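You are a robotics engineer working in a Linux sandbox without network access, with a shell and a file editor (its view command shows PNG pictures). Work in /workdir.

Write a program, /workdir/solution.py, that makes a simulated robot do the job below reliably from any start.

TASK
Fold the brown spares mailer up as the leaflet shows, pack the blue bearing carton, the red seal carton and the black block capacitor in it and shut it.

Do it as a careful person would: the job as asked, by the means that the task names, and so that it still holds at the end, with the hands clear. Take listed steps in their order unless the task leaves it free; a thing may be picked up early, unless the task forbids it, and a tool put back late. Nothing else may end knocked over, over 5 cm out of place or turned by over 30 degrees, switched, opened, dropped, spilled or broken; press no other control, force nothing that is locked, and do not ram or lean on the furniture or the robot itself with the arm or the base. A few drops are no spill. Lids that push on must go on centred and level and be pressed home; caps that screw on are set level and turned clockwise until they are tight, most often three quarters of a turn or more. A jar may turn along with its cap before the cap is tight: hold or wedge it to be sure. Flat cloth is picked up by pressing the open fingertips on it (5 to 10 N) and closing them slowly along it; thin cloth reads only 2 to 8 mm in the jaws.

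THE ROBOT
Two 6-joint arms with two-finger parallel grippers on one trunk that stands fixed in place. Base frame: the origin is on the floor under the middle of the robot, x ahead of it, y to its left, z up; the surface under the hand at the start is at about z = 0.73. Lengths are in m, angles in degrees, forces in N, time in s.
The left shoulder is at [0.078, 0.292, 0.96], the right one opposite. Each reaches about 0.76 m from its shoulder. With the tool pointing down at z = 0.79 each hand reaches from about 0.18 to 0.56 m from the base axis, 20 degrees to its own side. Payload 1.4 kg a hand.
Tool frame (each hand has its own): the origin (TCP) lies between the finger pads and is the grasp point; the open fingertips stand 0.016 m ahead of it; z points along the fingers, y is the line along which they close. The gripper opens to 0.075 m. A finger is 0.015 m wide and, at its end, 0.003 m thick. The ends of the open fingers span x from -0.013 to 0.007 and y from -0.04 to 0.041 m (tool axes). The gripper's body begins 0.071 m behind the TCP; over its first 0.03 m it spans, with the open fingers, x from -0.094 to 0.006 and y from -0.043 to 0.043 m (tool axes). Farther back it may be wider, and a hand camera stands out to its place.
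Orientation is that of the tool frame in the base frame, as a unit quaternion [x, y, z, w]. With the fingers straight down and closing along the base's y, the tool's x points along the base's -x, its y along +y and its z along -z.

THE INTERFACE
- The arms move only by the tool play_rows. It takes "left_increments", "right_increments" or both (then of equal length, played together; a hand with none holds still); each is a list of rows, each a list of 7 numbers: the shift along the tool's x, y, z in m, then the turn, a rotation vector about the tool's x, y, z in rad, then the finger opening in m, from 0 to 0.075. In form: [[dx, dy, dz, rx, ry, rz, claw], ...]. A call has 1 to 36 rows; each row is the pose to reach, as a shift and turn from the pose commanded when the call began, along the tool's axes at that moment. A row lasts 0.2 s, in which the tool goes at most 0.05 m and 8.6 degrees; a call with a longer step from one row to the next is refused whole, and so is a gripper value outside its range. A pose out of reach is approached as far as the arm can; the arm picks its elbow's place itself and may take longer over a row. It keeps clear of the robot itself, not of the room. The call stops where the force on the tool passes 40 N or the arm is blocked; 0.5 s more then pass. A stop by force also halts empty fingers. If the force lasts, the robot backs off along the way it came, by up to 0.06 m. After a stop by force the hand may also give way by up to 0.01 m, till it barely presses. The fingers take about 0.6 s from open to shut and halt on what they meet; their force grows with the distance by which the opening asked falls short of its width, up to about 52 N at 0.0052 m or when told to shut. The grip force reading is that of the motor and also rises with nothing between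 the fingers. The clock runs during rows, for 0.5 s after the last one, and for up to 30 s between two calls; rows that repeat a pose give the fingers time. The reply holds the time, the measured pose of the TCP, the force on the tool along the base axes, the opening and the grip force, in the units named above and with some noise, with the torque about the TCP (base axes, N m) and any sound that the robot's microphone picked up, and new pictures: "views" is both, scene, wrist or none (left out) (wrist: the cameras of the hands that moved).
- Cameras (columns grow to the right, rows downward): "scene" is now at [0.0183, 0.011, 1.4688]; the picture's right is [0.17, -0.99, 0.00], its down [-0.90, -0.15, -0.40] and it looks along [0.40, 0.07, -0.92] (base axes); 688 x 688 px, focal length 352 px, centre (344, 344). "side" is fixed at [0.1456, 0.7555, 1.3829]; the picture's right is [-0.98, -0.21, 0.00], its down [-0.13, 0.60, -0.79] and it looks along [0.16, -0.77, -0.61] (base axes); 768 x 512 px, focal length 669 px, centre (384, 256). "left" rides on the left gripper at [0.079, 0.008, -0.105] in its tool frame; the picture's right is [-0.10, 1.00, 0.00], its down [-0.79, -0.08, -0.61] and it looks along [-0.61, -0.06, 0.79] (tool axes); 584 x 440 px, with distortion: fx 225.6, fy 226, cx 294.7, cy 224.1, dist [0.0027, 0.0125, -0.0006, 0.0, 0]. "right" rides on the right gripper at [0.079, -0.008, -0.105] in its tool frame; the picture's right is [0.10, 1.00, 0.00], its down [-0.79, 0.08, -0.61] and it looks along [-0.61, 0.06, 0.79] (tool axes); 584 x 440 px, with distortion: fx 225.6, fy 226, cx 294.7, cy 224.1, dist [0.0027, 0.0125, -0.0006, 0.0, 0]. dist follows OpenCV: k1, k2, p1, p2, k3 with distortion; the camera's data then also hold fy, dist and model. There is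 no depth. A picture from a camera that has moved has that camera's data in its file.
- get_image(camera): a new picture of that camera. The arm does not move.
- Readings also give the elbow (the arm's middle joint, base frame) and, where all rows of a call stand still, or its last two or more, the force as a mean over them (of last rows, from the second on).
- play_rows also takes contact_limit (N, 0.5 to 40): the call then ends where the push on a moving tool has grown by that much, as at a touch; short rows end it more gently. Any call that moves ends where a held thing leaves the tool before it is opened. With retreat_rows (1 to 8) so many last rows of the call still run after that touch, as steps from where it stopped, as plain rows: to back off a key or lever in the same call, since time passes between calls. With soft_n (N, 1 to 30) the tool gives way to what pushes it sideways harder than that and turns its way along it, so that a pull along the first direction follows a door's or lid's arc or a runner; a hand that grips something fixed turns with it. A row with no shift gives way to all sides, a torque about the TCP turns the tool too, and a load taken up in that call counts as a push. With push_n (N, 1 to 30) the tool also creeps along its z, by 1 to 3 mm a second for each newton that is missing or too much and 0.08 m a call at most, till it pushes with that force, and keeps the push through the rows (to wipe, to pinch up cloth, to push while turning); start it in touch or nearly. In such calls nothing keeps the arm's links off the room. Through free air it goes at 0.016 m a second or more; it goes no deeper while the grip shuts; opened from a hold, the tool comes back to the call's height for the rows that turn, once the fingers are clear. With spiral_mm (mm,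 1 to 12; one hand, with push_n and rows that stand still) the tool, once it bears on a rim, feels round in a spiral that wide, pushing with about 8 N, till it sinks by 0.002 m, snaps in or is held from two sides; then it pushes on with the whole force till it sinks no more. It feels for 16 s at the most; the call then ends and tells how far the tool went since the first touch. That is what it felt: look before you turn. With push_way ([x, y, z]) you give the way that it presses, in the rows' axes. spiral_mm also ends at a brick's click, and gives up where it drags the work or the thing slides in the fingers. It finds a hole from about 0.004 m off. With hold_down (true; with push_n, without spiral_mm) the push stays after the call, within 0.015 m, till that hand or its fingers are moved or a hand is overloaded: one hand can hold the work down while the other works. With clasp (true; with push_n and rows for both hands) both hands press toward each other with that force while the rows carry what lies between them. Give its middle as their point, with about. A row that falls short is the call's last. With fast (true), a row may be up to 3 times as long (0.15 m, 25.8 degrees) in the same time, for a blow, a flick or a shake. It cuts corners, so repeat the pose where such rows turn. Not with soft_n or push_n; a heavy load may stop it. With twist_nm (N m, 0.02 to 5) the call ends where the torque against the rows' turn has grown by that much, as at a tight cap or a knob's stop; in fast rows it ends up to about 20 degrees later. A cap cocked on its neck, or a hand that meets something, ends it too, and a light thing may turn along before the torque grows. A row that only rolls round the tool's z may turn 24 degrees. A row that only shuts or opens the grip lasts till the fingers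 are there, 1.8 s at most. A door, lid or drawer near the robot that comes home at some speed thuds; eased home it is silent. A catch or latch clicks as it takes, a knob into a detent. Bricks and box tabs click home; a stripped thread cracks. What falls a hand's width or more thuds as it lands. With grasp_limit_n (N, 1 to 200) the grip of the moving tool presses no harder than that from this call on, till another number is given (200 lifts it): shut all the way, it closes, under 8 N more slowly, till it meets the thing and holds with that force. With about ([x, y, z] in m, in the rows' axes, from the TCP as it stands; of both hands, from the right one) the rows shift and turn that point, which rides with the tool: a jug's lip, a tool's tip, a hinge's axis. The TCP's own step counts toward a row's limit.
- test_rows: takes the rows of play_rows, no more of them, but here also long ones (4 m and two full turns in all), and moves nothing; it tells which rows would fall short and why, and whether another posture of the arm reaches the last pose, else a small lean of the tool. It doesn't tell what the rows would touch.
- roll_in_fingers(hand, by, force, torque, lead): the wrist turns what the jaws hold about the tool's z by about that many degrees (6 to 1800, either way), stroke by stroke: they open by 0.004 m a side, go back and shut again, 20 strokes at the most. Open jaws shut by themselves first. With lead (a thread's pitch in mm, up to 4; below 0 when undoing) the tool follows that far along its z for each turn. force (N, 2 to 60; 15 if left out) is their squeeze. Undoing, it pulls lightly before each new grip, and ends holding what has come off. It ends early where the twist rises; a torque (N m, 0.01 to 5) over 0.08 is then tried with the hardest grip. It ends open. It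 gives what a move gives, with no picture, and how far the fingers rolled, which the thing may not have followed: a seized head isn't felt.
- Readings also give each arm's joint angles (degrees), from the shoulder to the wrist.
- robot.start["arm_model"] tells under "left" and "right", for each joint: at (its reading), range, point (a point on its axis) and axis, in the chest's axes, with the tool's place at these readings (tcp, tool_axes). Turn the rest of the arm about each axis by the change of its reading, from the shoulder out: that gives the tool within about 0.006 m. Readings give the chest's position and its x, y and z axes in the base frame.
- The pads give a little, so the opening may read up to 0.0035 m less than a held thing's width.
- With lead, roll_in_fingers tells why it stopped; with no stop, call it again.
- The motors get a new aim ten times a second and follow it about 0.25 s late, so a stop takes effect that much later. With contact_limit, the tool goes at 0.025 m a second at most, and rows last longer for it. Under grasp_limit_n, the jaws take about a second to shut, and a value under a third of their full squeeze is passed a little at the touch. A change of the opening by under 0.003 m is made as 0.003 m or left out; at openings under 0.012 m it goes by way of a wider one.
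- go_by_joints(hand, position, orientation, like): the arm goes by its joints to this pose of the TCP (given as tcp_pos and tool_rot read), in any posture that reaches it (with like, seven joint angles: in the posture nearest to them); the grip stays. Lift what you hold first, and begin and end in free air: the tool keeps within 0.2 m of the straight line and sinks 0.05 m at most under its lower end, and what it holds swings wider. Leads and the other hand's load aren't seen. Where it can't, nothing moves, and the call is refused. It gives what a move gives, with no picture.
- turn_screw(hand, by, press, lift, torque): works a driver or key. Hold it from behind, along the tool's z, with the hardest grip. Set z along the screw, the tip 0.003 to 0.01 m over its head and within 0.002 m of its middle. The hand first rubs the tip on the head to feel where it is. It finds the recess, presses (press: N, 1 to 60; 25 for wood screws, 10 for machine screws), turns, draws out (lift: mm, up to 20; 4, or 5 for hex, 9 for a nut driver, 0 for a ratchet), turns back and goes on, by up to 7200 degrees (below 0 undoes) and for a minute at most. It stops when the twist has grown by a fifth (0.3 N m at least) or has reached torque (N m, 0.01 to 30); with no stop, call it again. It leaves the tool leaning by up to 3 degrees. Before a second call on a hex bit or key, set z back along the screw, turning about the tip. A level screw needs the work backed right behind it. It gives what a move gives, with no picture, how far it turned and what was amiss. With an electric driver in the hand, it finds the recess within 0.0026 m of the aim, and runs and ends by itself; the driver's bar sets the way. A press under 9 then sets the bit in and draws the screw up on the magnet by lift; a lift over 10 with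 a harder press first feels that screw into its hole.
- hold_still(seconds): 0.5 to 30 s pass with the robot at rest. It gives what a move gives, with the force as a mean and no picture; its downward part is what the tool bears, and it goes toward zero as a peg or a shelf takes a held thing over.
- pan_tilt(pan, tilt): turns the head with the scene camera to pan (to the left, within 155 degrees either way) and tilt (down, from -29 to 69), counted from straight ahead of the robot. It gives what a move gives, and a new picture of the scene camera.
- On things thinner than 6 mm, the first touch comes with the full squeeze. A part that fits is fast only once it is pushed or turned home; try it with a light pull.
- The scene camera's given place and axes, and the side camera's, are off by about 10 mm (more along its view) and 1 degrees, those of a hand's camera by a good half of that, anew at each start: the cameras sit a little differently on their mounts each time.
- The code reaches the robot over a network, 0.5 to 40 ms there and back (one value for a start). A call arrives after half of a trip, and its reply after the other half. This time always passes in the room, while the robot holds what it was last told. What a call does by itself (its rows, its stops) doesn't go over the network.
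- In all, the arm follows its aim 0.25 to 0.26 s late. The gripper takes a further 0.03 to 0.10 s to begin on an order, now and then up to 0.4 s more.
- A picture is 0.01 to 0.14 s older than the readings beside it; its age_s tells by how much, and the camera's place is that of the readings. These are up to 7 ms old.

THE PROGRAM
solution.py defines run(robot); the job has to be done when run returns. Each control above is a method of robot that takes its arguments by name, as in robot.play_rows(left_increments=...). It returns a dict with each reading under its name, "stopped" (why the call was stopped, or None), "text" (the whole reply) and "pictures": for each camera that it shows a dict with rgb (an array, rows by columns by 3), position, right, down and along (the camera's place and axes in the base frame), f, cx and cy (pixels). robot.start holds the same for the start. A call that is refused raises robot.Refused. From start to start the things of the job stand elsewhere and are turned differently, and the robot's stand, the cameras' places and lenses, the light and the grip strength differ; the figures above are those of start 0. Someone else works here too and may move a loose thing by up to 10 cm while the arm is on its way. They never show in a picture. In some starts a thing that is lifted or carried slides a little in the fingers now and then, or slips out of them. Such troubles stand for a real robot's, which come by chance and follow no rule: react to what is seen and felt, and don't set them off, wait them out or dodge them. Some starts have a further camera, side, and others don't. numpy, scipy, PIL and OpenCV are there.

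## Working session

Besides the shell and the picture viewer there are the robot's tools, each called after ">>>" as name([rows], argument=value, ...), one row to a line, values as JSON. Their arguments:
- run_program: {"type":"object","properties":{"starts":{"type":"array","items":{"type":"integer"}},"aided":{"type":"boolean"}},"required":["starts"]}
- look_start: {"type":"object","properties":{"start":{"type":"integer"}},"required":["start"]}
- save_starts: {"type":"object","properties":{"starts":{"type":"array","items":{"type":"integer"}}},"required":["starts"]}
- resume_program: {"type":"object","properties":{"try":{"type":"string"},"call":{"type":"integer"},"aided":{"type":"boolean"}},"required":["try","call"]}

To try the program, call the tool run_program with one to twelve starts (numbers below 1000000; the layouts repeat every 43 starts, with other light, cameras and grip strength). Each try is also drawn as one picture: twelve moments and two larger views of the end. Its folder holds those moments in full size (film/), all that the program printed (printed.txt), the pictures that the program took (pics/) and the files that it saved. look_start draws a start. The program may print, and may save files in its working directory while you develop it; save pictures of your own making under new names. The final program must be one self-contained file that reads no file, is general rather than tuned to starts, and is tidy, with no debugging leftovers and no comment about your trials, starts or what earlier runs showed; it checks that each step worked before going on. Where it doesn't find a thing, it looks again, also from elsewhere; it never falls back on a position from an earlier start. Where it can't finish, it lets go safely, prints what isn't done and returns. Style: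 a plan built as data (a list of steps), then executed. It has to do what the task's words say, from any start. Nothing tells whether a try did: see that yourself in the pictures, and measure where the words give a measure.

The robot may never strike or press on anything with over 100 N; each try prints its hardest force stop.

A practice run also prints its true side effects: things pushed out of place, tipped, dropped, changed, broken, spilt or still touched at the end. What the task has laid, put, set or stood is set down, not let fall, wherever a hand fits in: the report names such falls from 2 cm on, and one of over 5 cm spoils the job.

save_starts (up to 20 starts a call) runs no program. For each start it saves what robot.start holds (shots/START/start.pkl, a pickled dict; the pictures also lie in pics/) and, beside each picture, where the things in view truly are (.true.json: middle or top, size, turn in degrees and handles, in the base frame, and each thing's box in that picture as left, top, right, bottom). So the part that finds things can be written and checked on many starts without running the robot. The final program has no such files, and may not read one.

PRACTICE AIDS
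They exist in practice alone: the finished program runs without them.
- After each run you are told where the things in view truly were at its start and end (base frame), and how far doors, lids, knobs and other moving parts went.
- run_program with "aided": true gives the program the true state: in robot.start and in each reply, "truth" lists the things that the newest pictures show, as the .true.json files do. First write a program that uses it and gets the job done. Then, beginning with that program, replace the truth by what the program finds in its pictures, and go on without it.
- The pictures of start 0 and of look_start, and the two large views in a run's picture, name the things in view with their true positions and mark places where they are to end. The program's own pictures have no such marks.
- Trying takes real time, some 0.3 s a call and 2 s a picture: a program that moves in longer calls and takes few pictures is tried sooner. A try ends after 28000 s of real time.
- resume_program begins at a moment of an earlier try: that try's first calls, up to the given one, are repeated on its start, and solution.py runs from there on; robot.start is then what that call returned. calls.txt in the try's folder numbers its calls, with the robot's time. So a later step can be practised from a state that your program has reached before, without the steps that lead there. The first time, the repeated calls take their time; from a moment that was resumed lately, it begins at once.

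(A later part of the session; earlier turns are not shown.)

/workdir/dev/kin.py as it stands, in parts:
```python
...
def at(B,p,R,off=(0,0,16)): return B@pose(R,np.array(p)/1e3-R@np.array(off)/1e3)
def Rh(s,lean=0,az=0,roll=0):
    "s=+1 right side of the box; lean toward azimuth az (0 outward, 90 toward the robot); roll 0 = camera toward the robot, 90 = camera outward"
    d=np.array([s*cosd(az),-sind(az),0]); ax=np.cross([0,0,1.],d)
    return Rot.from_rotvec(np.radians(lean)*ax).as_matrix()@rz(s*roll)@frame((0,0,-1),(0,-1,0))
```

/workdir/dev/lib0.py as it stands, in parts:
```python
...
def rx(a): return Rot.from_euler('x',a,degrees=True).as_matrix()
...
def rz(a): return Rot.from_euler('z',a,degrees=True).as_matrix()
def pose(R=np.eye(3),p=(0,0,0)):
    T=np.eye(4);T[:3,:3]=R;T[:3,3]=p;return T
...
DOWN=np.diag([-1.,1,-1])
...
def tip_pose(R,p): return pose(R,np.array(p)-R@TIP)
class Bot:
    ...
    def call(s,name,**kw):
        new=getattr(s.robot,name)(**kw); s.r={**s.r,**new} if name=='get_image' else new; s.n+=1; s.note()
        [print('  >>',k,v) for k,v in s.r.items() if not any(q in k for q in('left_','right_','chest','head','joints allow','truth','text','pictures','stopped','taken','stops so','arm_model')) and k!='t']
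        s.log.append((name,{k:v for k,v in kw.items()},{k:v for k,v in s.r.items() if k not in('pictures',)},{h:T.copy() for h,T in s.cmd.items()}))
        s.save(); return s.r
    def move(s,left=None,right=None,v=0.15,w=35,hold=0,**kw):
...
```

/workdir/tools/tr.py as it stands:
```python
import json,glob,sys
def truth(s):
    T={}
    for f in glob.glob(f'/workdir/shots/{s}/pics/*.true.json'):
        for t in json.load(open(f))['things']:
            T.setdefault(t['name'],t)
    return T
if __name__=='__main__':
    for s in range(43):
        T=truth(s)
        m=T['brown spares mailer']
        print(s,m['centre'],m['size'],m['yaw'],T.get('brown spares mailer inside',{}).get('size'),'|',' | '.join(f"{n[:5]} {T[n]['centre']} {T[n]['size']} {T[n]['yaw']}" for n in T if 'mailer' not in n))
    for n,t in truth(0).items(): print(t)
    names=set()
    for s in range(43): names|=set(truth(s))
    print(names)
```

View /tmp/a.png

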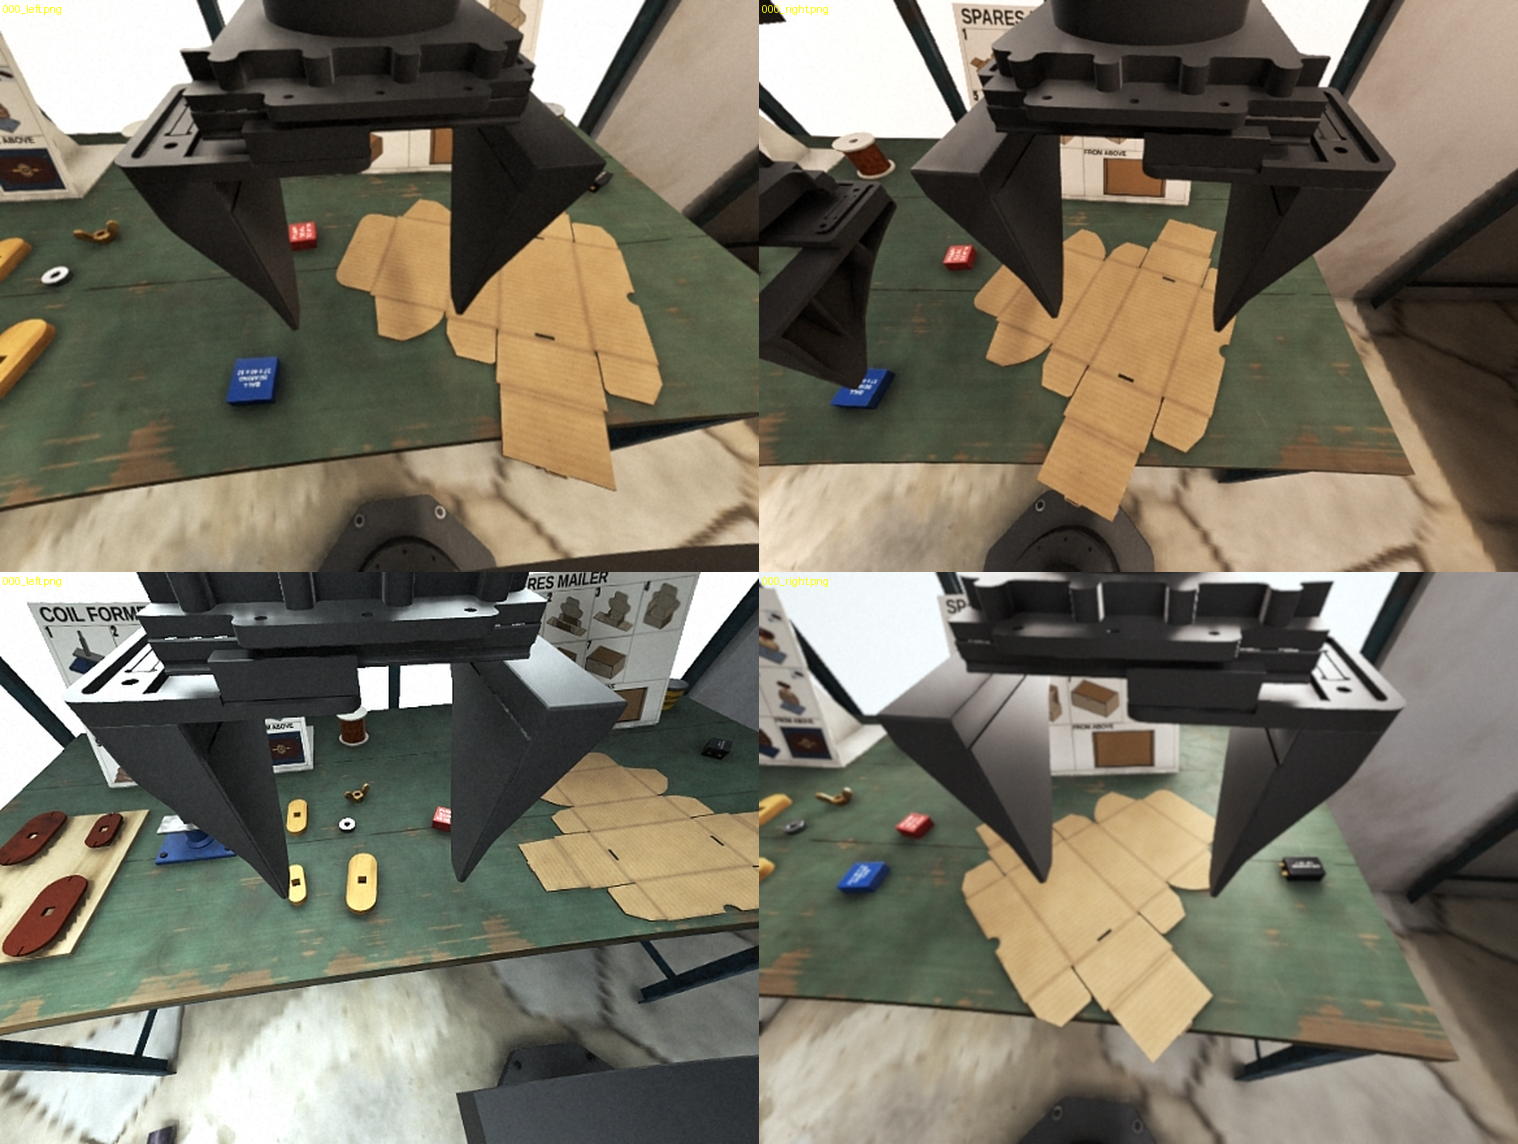

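```bash
cd /workdir; cat > dev/e34.py <<'E'
def run(robot):
    b=Bot(robot); B=pose(rz(-90),(.385,0,.73)); H={1:'right',-1:'left'}; pics=[]
    park=lambda g:tip_pose(DOWN,[.27,-.33*g,.97])
    def keep(r,cams):
        for c in cams: pics.append((c,r['pictures'][c],{k:v for k,v in b.r.items() if k not in('pictures','text')}))
    b.move(left=(park(-1),.075),right=(park(1),.075)); keep(b.call('pan_tilt',pan=0,tilt=58),['scene'])
    for g in (-1,1):
        h=H[g]
        for p,R in (((90,-40,130),Rh(g)),((50,0,130),Rh(g,0,0,90)),((60,-50,100),Rh(g,30,0,90)),((130,40,110),Rh(g,52,25,0)),((200,0,80),Rh(g,52,0,0)),((90,14,100),rx(38)@Rh(g,0)),
                    ((70,50,130),Rh(g,70,0,90)),((110,-70,100),Rh(g,32,0,60)),((90,-40,130),Rh(g)),((0,-40,180),Rh(g,0,0,45)),((140,-60,60),Rh(g,0,0,0)),((78,-80,50),Rh(g,25,0,90)),((20,60,100),rx(20)@Rh(g,20,0,60)),((90,-40,130),Rh(g))):
            b.move(**{h:at(B,(g*p[0],*p[1:]),R)},hold=2,views='wrist',v=.2,w=40); keep(b.r,[h])
        b.move(**{h:(None,.03)},hold=3,views='wrist'); keep(b.r,[h]); b.move(**{h:(None,.0)},hold=3,views='wrist'); keep(b.r,[h])
        keep(b.call('get_image',camera='scene'),['scene'])
        b.move(**{h:(park(g),.075)})
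    keep(b.call('get_image',camera='scene'),['scene'])
    pickle.dump(pics,open('cal.pkl','wb'))
E
cat dev/lib0.py dev/kin.py dev/e34.py > solution.py; python - <<'E'
import sys; sys.path.insert(0,'/workdir/tools')
from tr import truth
for s in range(43):
    T=truth(s); m=T['brown spares mailer']; print(s,m['centre'][:2],m['yaw'],end=' | ')
E
```

```text
0 [0.31, 0.027] -28.0 | 1 [0.464, -0.034] -136.0 | 2 [0.403, 0.047] 176.0 | 3 [0.405, -0.095] -55.0 | 4 [0.472, 0.034] 43.0 | 5 [0.219, 0.015] -90.0 | 6 [0.312, -0.058] -74.0 | 7 [0.416, -0.195] -22.0 | 8 [0.437, 0.112] -111.0 | 9 [0.336, 0.01] -105.0 | 10 [0.328, 0.025] -60.0 | 11 [0.405, 0.043] -130.0 | 12 [0.318, -0.105] -105.0 | 13 [0.37, 0.033] -99.0 | 14 [0.374, 0.055] -68.0 | 15 [0.435, -0.141] -131.0 | 16 [0.317, -0.139] -74.0 | 17 [0.414, -0.034] -107.0 | 18 [0.427, 0.117] -97.0 | 19 [0.453, 0.036] -65.0 | 20 [0.278, 0.091] -99.0 | 21 [0.249, -0.035] -95.0 | 22 [0.32, 0.029] -118.0 | 23 [0.347, -0.127] -111.0 | 24 [0.416, -0.067] -22.0 | 25 [0.428, -0.097] -114.0 | 26 [0.455, -0.121] -39.0 | 27 [0.466, 0.011] -135.0 | 28 [0.41, 0.118] -97.0 | 29 [0.42, -0.002] -89.0 | 30 [0.448, 0.095] -42.0 | 31 [0.39, 0.012] 73.0 | 32 [0.42, -0.128] -105.0 | 33 [0.29, -0.101] -85.0 | 34 [0.299, -0.023] -113.0 | 35 [0.461, 0.079] -72.0 | 36 [0.461, -0.106] -93.0 | 37 [0.553, -0.106] 117.0 | 38 [0.453, -0.14] -147.0 | 39 [0.472, -0.137] -92.0 | 40 [0.414, -0.054] -126.0 | 41 [0.421, 0.096] -121.0 | 42 [0.444, -0.011] -133.0 | 
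```

>>> run_program(starts=[29,13,17,36])

```text
start 29: the program ran to its end; ended at 86 s after 39 calls; force stops 0; side effects: none; picture: runs/060_start29/film.png
truly, at the start (base frame, m): brown spares mailer middle [0.42, -0.002, 0.731], turned -89.0 degrees; blue bearing carton middle [0.528, 0.243, 0.738], turned 72.0 degrees; brown spares mailer inside top [0.424, -0.002, 0.733], turned -89.0 degrees; red seal carton middle [0.53, 0.33, 0.74], turned -118.0 degrees; black block capacitor middle [0.648, -0.285, 0.739], turned 131.0 degrees; brown spares mailer right front ear middle [0.341, -0.116, 0.731], turned to -0.0 degrees (shut 90.0, open 0.0); brown spares mailer right wall top middle [0.424, -0.161, 0.731], turned to -0.0 degrees (shut 90.0, open 0.0); brown spares mailer right outer wall middle [0.423, -0.127, 0.731], turned to -0.0 degrees (shut 90.0, open 0.0); brown spares mailer right inner wall middle [0.425, -0.195, 0.731], turned to -0.0 degrees (shut 90.0, open 0.0); brown spares mailer right back ear middle [0.504, -0.112, 0.731], turned to 0.0 degrees (shut 90.0, open 0.0); brown spares mailer front wall middle [0.337, -0.004, 0.731], turned to 0.0 degrees (shut 90.0, open 0.0); brown spares mailer back wall middle [0.503, 0.001, 0.731], turned to -0.0 degrees (shut 90.0, open 0.0); brown spares mailer right lid wing middle [0.587, -0.102, 0.731], turned to 0.0 degrees (shut 90.0, open 0.0); large former block middle [0.42, 0.49, 0.736], turned -8.0 degrees; brown spares mailer left front ear middle [0.335, 0.109, 0.731], turned to -0.0 degrees (shut 90.0, open 0.0); brown spares mailer lid middle [0.584, 0.003, 0.731], turned to -0.0 degrees (shut 90.0, open 0.0)
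truly, at the end (base frame, m): brown spares mailer middle [0.42, -0.002, 0.731], turned -89.0 degrees; blue bearing carton middle [0.528, 0.243, 0.738], turned 72.0 degrees; brown spares mailer inside top [0.424, -0.002, 0.733], turned -89.0 degrees; red seal carton middle [0.53, 0.33, 0.74], turned -118.0 degrees; black block capacitor middle [0.648, -0.285, 0.739], turned 131.0 degrees; brown spares mailer left inner wall middle [0.415, 0.192, 0.731], turned to -0.0 degrees (shut 90.0, open 0.0); brown spares mailer right inner wall middle [0.425, -0.195, 0.731], turned to -0.0 degrees (shut 90.0, open 0.0); large former block middle [0.42, 0.49, 0.736], turned -8.0 degrees; brown spares mailer left wall top middle [0.416, 0.158, 0.731], turned to -0.0 degrees (shut 90.0, open 0.0); brown spares mailer right front ear middle [0.341, -0.116, 0.731], turned to -0.0 degrees (shut 90.0, open 0.0); brown spares mailer right wall top middle [0.424, -0.161, 0.731], turned to -0.0 degrees (shut 90.0, open 0.0); brown spares mailer left front ear middle [0.335, 0.109, 0.731], turned to -0.0 degrees (shut 90.0, open 0.0); brown spares mailer left outer wall middle [0.416, 0.123, 0.731], turned to -0.0 degrees (shut 90.0, open 0.0); brown spares mailer right outer wall middle [0.423, -0.127, 0.731], turned to -0.0 degrees (shut 90.0, open 0.0); small former block middle [0.43, 0.59, 0.736], turned 8.0 degrees; brown spares mailer left back ear middle [0.498, 0.113, 0.731], turned to 0.0 degrees (shut 90.0, open 0.0)
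truly, parts that move: brown spares mailer right front ear turns from 90 (shut) to 0 (open) degrees: -0 at the start, -0 to -0 on the way, -0 at the end; brown spares mailer right wall top turns from 90 (shut) to 0 (open) degrees: -0 at the start, -0 to -0 on the way, -0 at the end; brown spares mailer right outer wall turns from 90 (shut) to 0 (open) degrees: -0 at the start, -0 to -0 on the way, -0 at the end; brown spares mailer right inner wall turns from 90 (shut) to 0 (open) degrees: -0 at the start, -0 to -0 on the way, -0 at the end; brown spares mailer right back ear turns from 90 (shut) to 0 (open) degrees: 0 at the start, 0 to 0 on the way, 0 at the end; brown spares mailer front wall turns from 90 (shut) to 0 (open) degrees: 0 at the start, 0 to 0 on the way, 0 at the end; brown spares mailer back wall turns from 90 (shut) to 0 (open) degrees: -0 at the start, -0 to -0 on the way, -0 at the end; brown spares mailer right lid wing turns from 90 (shut) to 0 (open) degrees: 0 at the start, 0 to 0 on the way, 0 at the end

start 13: the program ran to its end; ended at 87 s after 39 calls; force stops 0; side effects: none; picture: runs/060_start13/film.png
truly, at the start (base frame, m): brown spares mailer middle [0.37, 0.033, 0.731], turned -99.0 degrees; blue bearing carton middle [0.542, 0.305, 0.738], turned -162.0 degrees; brown spares mailer inside top [0.374, 0.032, 0.733], turned -99.0 degrees; red seal carton middle [0.301, 0.429, 0.74], turned 136.0 degrees; black block capacitor middle [0.464, -0.184, 0.739], turned 17.0 degrees; brown spares mailer right outer wall middle [0.349, -0.091, 0.731], turned to -0.0 degrees (shut 90.0, open 0.0); brown spares mailer right front ear middle [0.271, -0.065, 0.731], turned to -0.0 degrees (shut 90.0, open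 0.0); brown spares mailer right wall top middle [0.343, -0.125, 0.731], turned to -0.0 degrees (shut 90.0, open 0.0); brown spares mailer right inner wall middle [0.338, -0.159, 0.731], turned to -0.0 degrees (shut 90.0, open 0.0); brown spares mailer right back ear middle [0.432, -0.092, 0.731], turned to 0.0 degrees (shut 90.0, open 0.0); brown spares mailer front wall middle [0.288, 0.046, 0.731], turned to 0.0 degrees (shut 90.0, open 0.0); brown spares mailer back wall middle [0.452, 0.019, 0.731], turned to -0.0 degrees (shut 90.0, open 0.0); brown spares mailer right lid wing middle [0.515, -0.098, 0.731], turned to 0.0 degrees (shut 90.0, open 0.0); brown spares mailer left front ear middle [0.308, 0.157, 0.731], turned to -0.0 degrees (shut 90.0, open 0.0); brown spares mailer left inner wall middle [0.401, 0.224, 0.731], turned to -0.0 degrees (shut 90.0, open 0.0); brown spares mailer left wall top middle [0.396, 0.19, 0.731], turned to -0.0 degrees (shut 90.0, open 0.0)
truly, at the end (base frame, m): brown spares mailer middle [0.37, 0.033, 0.731], turned -99.0 degrees; blue bearing carton middle [0.542, 0.305, 0.738], turned -162.0 degrees; brown spares mailer inside top [0.374, 0.032, 0.733], turned -99.0 degrees; red seal carton middle [0.301, 0.429, 0.74], turned 136.0 degrees; black block capacitor middle [0.464, -0.184, 0.739], turned 17.0 degrees; brown spares mailer left inner wall middle [0.401, 0.224, 0.731], turned to -0.0 degrees (shut 90.0, open 0.0); brown spares mailer left front ear middle [0.308, 0.157, 0.731], turned to -0.0 degrees (shut 90.0, open 0.0); brown spares mailer right inner wall middle [0.338, -0.159, 0.731], turned to -0.0 degrees (shut 90.0, open 0.0); brown spares mailer left wall top middle [0.396, 0.19, 0.731], turned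 to -0.0 degrees (shut 90.0, open 0.0); brown spares mailer left outer wall middle [0.39, 0.156, 0.731], turned to -0.0 degrees (shut 90.0, open 0.0); brown spares mailer right wall top middle [0.343, -0.125, 0.731], turned to -0.0 degrees (shut 90.0, open 0.0); brown spares mailer right outer wall middle [0.349, -0.091, 0.731], turned to -0.0 degrees (shut 90.0, open 0.0); large former block middle [0.32, 0.59, 0.736], turned -8.0 degrees; brown spares mailer right front ear middle [0.271, -0.065, 0.731], turned to -0.0 degrees (shut 90.0, open 0.0); brown spares mailer left back ear middle [0.468, 0.13, 0.731], turned to 0.0 degrees (shut 90.0, open 0.0); brown spares mailer front wall middle [0.288, 0.046, 0.731], turned to 0.0 degrees (shut 90.0, open 0.0)
truly, parts that move: brown spares mailer right outer wall turns from 90 (shut) to 0 (open) degrees: -0 at the start, -0 to -0 on the way, -0 at the end; brown spares mailer right front ear turns from 90 (shut) to 0 (open) degrees: -0 at the start, -0 to -0 on the way, -0 at the end; brown spares mailer right wall top turns from 90 (shut) to 0 (open) degrees: -0 at the start, -0 to -0 on the way, -0 at the end; brown spares mailer right inner wall turns from 90 (shut) to 0 (open) degrees: -0 at the start, -0 to -0 on the way, -0 at the end; brown spares mailer right back ear turns from 90 (shut) to 0 (open) degrees: 0 at the start, 0 to 0 on the way, 0 at the end; brown spares mailer front wall turns from 90 (shut) to 0 (open) degrees: 0 at the start, 0 to 0 on the way, 0 at the end; brown spares mailer back wall turns from 90 (shut) to 0 (open) degrees: -0 at the start, -0 to -0 on the way, -0 at the end; brown spares mailer right lid wing turns from 90 (shut) to 0 (open) degrees: 0 at the start, 0 to 0 on the way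, 0 at the end

start 17: the program ran to its end; ended at 86 s after 39 calls; force stops 0; side effects: none; picture: runs/060_start17/film.png
truly, at the start (base frame, m): brown spares mailer middle [0.414, -0.034, 0.731], turned -107.0 degrees; blue bearing carton middle [0.564, 0.141, 0.738], turned 61.0 degrees; brown spares mailer inside top [0.417, -0.035, 0.733], turned -107.0 degrees; red seal carton middle [0.486, 0.284, 0.74], turned 44.0 degrees; black block capacitor middle [0.46, -0.33, 0.739], turned 111.0 degrees; brown spares mailer right front ear middle [0.303, -0.118, 0.731], turned to -0.0 degrees (shut 90.0, open 0.0); brown spares mailer right outer wall middle [0.378, -0.154, 0.731], turned to -0.0 degrees (shut 90.0, open 0.0); brown spares mailer right wall top middle [0.368, -0.187, 0.731], turned to -0.0 degrees (shut 90.0, open 0.0); brown spares mailer front wall middle [0.334, -0.01, 0.731], turned to 0.0 degrees (shut 90.0, open 0.0); brown spares mailer right inner wall middle [0.358, -0.22, 0.731], turned to -0.0 degrees (shut 90.0, open 0.0); brown spares mailer right back ear middle [0.46, -0.165, 0.731], turned to 0.0 degrees (shut 90.0, open 0.0); brown spares mailer back wall middle [0.493, -0.058, 0.731], turned to -0.0 degrees (shut 90.0, open 0.0); brown spares mailer left front ear middle [0.368, 0.097, 0.731], turned to -0.0 degrees (shut 90.0, open 0.0); large former block middle [0.42, 0.44, 0.736], turned -8.0 degrees; small former block middle [0.43, 0.54, 0.736], turned 8.0 degrees; brown spares mailer right lid wing middle [0.541, -0.181, 0.731], turned to 0.0 degrees (shut 90.0, open 0.0)
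truly, at the end (base frame, m): brown spares mailer middle [0.414, -0.034, 0.731], turned -107.0 degrees; blue bearing carton middle [0.564, 0.141, 0.738], turned 61.0 degrees; brown spares mailer inside top [0.417, -0.035, 0.733], turned -107.0 degrees; red seal carton middle [0.486, 0.284, 0.74], turned 44.0 degrees; black block capacitor middle [0.46, -0.33, 0.739], turned 111.0 degrees; brown spares mailer right inner wall middle [0.358, -0.22, 0.731], turned to -0.0 degrees (shut 90.0, open 0.0); brown spares mailer right wall top middle [0.368, -0.187, 0.731], turned to -0.0 degrees (shut 90.0, open 0.0); large former block middle [0.42, 0.44, 0.736], turned -8.0 degrees; brown spares mailer right outer wall middle [0.378, -0.154, 0.731], turned to -0.0 degrees (shut 90.0, open 0.0); brown spares mailer right front ear middle [0.303, -0.118, 0.731], turned to -0.0 degrees (shut 90.0, open 0.0); brown spares mailer right back ear middle [0.46, -0.165, 0.731], turned to 0.0 degrees (shut 90.0, open 0.0); brown spares mailer left front ear middle [0.368, 0.097, 0.731], turned to -0.0 degrees (shut 90.0, open 0.0); small former block middle [0.43, 0.54, 0.736], turned 8.0 degrees; brown spares mailer left inner wall middle [0.469, 0.152, 0.731], turned to -0.0 degrees (shut 90.0, open 0.0); brown spares mailer left wall top middle [0.459, 0.119, 0.731], turned to -0.0 degrees (shut 90.0, open 0.0); steel clamp collar middle [0.545, 0.455, 0.735], turned -90.0 degrees
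truly, parts that move: brown spares mailer right front ear turns from 90 (shut) to 0 (open) degrees: -0 at the start, -0 to -0 on the way, -0 at the end; brown spares mailer right outer wall turns from 90 (shut) to 0 (open) degrees: -0 at the start, -0 to -0 on the way, -0 at the end; brown spares mailer right wall top turns from 90 (shut) to 0 (open) degrees: -0 at the start, -0 to -0 on the way, -0 at the end; brown spares mailer front wall turns from 90 (shut) to 0 (open) degrees: 0 at the start, 0 to 0 on the way, 0 at the end; brown spares mailer right inner wall turns from 90 (shut) to 0 (open) degrees: -0 at the start, -0 to -0 on the way, -0 at the end; brown spares mailer right back ear turns from 90 (shut) to 0 (open) degrees: 0 at the start, 0 to 0 on the way, 0 at the end; brown spares mailer back wall turns from 90 (shut) to 0 (open) degrees: -0 at the start, -0 to -0 on the way, -0 at the end; brown spares mailer left front ear turns from 90 (shut) to 0 (open) degrees: -0 at the start, -0 to -0 on the way, -0 at the end

start 36: the program ran to its end; ended at 86 s after 39 calls; force stops 0; side effects: none; picture: runs/060_start36/film.png
truly, at the start (base frame, m): brown spares mailer middle [0.461, -0.106, 0.731], turned -93.0 degrees; blue bearing carton middle [0.65, 0.131, 0.738], turned 47.0 degrees; brown spares mailer inside top [0.465, -0.106, 0.733], turned -93.0 degrees; red seal carton middle [0.477, 0.258, 0.74], turned 161.0 degrees; black block capacitor middle [0.566, -0.325, 0.739], turned -75.0 degrees; brown spares mailer right front ear middle [0.374, -0.215, 0.731], turned to -0.0 degrees (shut 90.0, open 0.0); brown spares mailer front wall middle [0.378, -0.102, 0.731], turned to 0.0 degrees (shut 90.0, open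 0.0); brown spares mailer left inner wall middle [0.47, 0.088, 0.731], turned to -0.0 degrees (shut 90.0, open 0.0); brown spares mailer right outer wall middle [0.455, -0.231, 0.731], turned to -0.0 degrees (shut 90.0, open 0.0); brown spares mailer left wall top middle [0.468, 0.054, 0.731], turned to -0.0 degrees (shut 90.0, open 0.0); brown spares mailer left front ear middle [0.385, 0.01, 0.731], turned to -0.0 degrees (shut 90.0, open 0.0); brown spares mailer right wall top middle [0.453, -0.266, 0.731], turned to -0.0 degrees (shut 90.0, open 0.0); brown spares mailer left outer wall middle [0.467, 0.019, 0.731], turned to -0.0 degrees (shut 90.0, open 0.0); brown spares mailer right inner wall middle [0.452, -0.3, 0.731], turned to -0.0 degrees (shut 90.0, open 0.0); brown spares mailer right back ear middle [0.537, -0.222, 0.731], turned to 0.0 degrees (shut 90.0, open 0.0); brown spares mailer back wall middle [0.544, -0.11, 0.731], turned to -0.0 degrees (shut 90.0, open 0.0)
truly, at the end (base frame, m): brown spares mailer middle [0.461, -0.106, 0.731], turned -93.0 degrees; blue bearing carton middle [0.65, 0.131, 0.738], turned 47.0 degrees; brown spares mailer inside top [0.465, -0.106, 0.733], turned -93.0 degrees; red seal carton middle [0.477, 0.258, 0.74], turned 161.0 degrees; black block capacitor middle [0.566, -0.325, 0.739], turned -75.0 degrees; brown spares mailer right front ear middle [0.374, -0.215, 0.731], turned to -0.0 degrees (shut 90.0, open 0.0); brown spares mailer right inner wall middle [0.452, -0.3, 0.731], turned to -0.0 degrees (shut 90.0, open 0.0); brown spares mailer right wall top middle [0.453, -0.266, 0.731], turned to -0.0 degrees (shut 90.0, open 0.0); brown spares mailer right outer wall middle [0.455, -0.231, 0.731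], turned to -0.0 degrees (shut 90.0, open 0.0); large former block middle [0.47, 0.44, 0.736], turned -8.0 degrees; brown spares mailer front wall middle [0.378, -0.102, 0.731], turned to 0.0 degrees (shut 90.0, open 0.0); brown spares mailer right back ear middle [0.537, -0.222, 0.731], turned to 0.0 degrees (shut 90.0, open 0.0); small former block middle [0.48, 0.54, 0.736], turned 8.0 degrees; brown spares mailer left inner wall middle [0.47, 0.088, 0.731], turned to -0.0 degrees (shut 90.0, open 0.0); brown spares mailer left front ear middle [0.385, 0.01, 0.731], turned to -0.0 degrees (shut 90.0, open 0.0); brown spares mailer left wall top middle [0.468, 0.054, 0.731], turned to -0.0 degrees (shut 90.0, open 0.0)
truly, parts that move: brown spares mailer right front ear turns from 90 (shut) to 0 (open) degrees: -0 at the start, -0 to -0 on the way, -0 at the end; brown spares mailer front wall turns from 90 (shut) to 0 (open) degrees: 0 at the start, 0 to 0 on the way, 0 at the end; brown spares mailer left inner wall turns from 90 (shut) to 0 (open) degrees: -0 at the start, -0 to -0 on the way, -0 at the end; brown spares mailer right outer wall turns from 90 (shut) to 0 (open) degrees: -0 at the start, -0 to -0 on the way, -0 at the end; brown spares mailer left wall top turns from 90 (shut) to 0 (open) degrees: -0 at the start, -0 to -0 on the way, -0 at the end; brown spares mailer left front ear turns from 90 (shut) to 0 (open) degrees: -0 at the start, -0 to -0 on the way, -0 at the end; brown spares mailer right wall top turns from 90 (shut) to 0 (open) degrees: -0 at the start, -0 to -0 on the way, -0 at the end; brown spares mailer left outer wall turns from 90 (shut) to 0 (open) degrees: -0 at the start, -0 to -0 on the way, -0 at the end
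```

```bash
ls /workdir/runs | tail -4
```

```text
060_start13
060_start17
060_start29
060_start36
```

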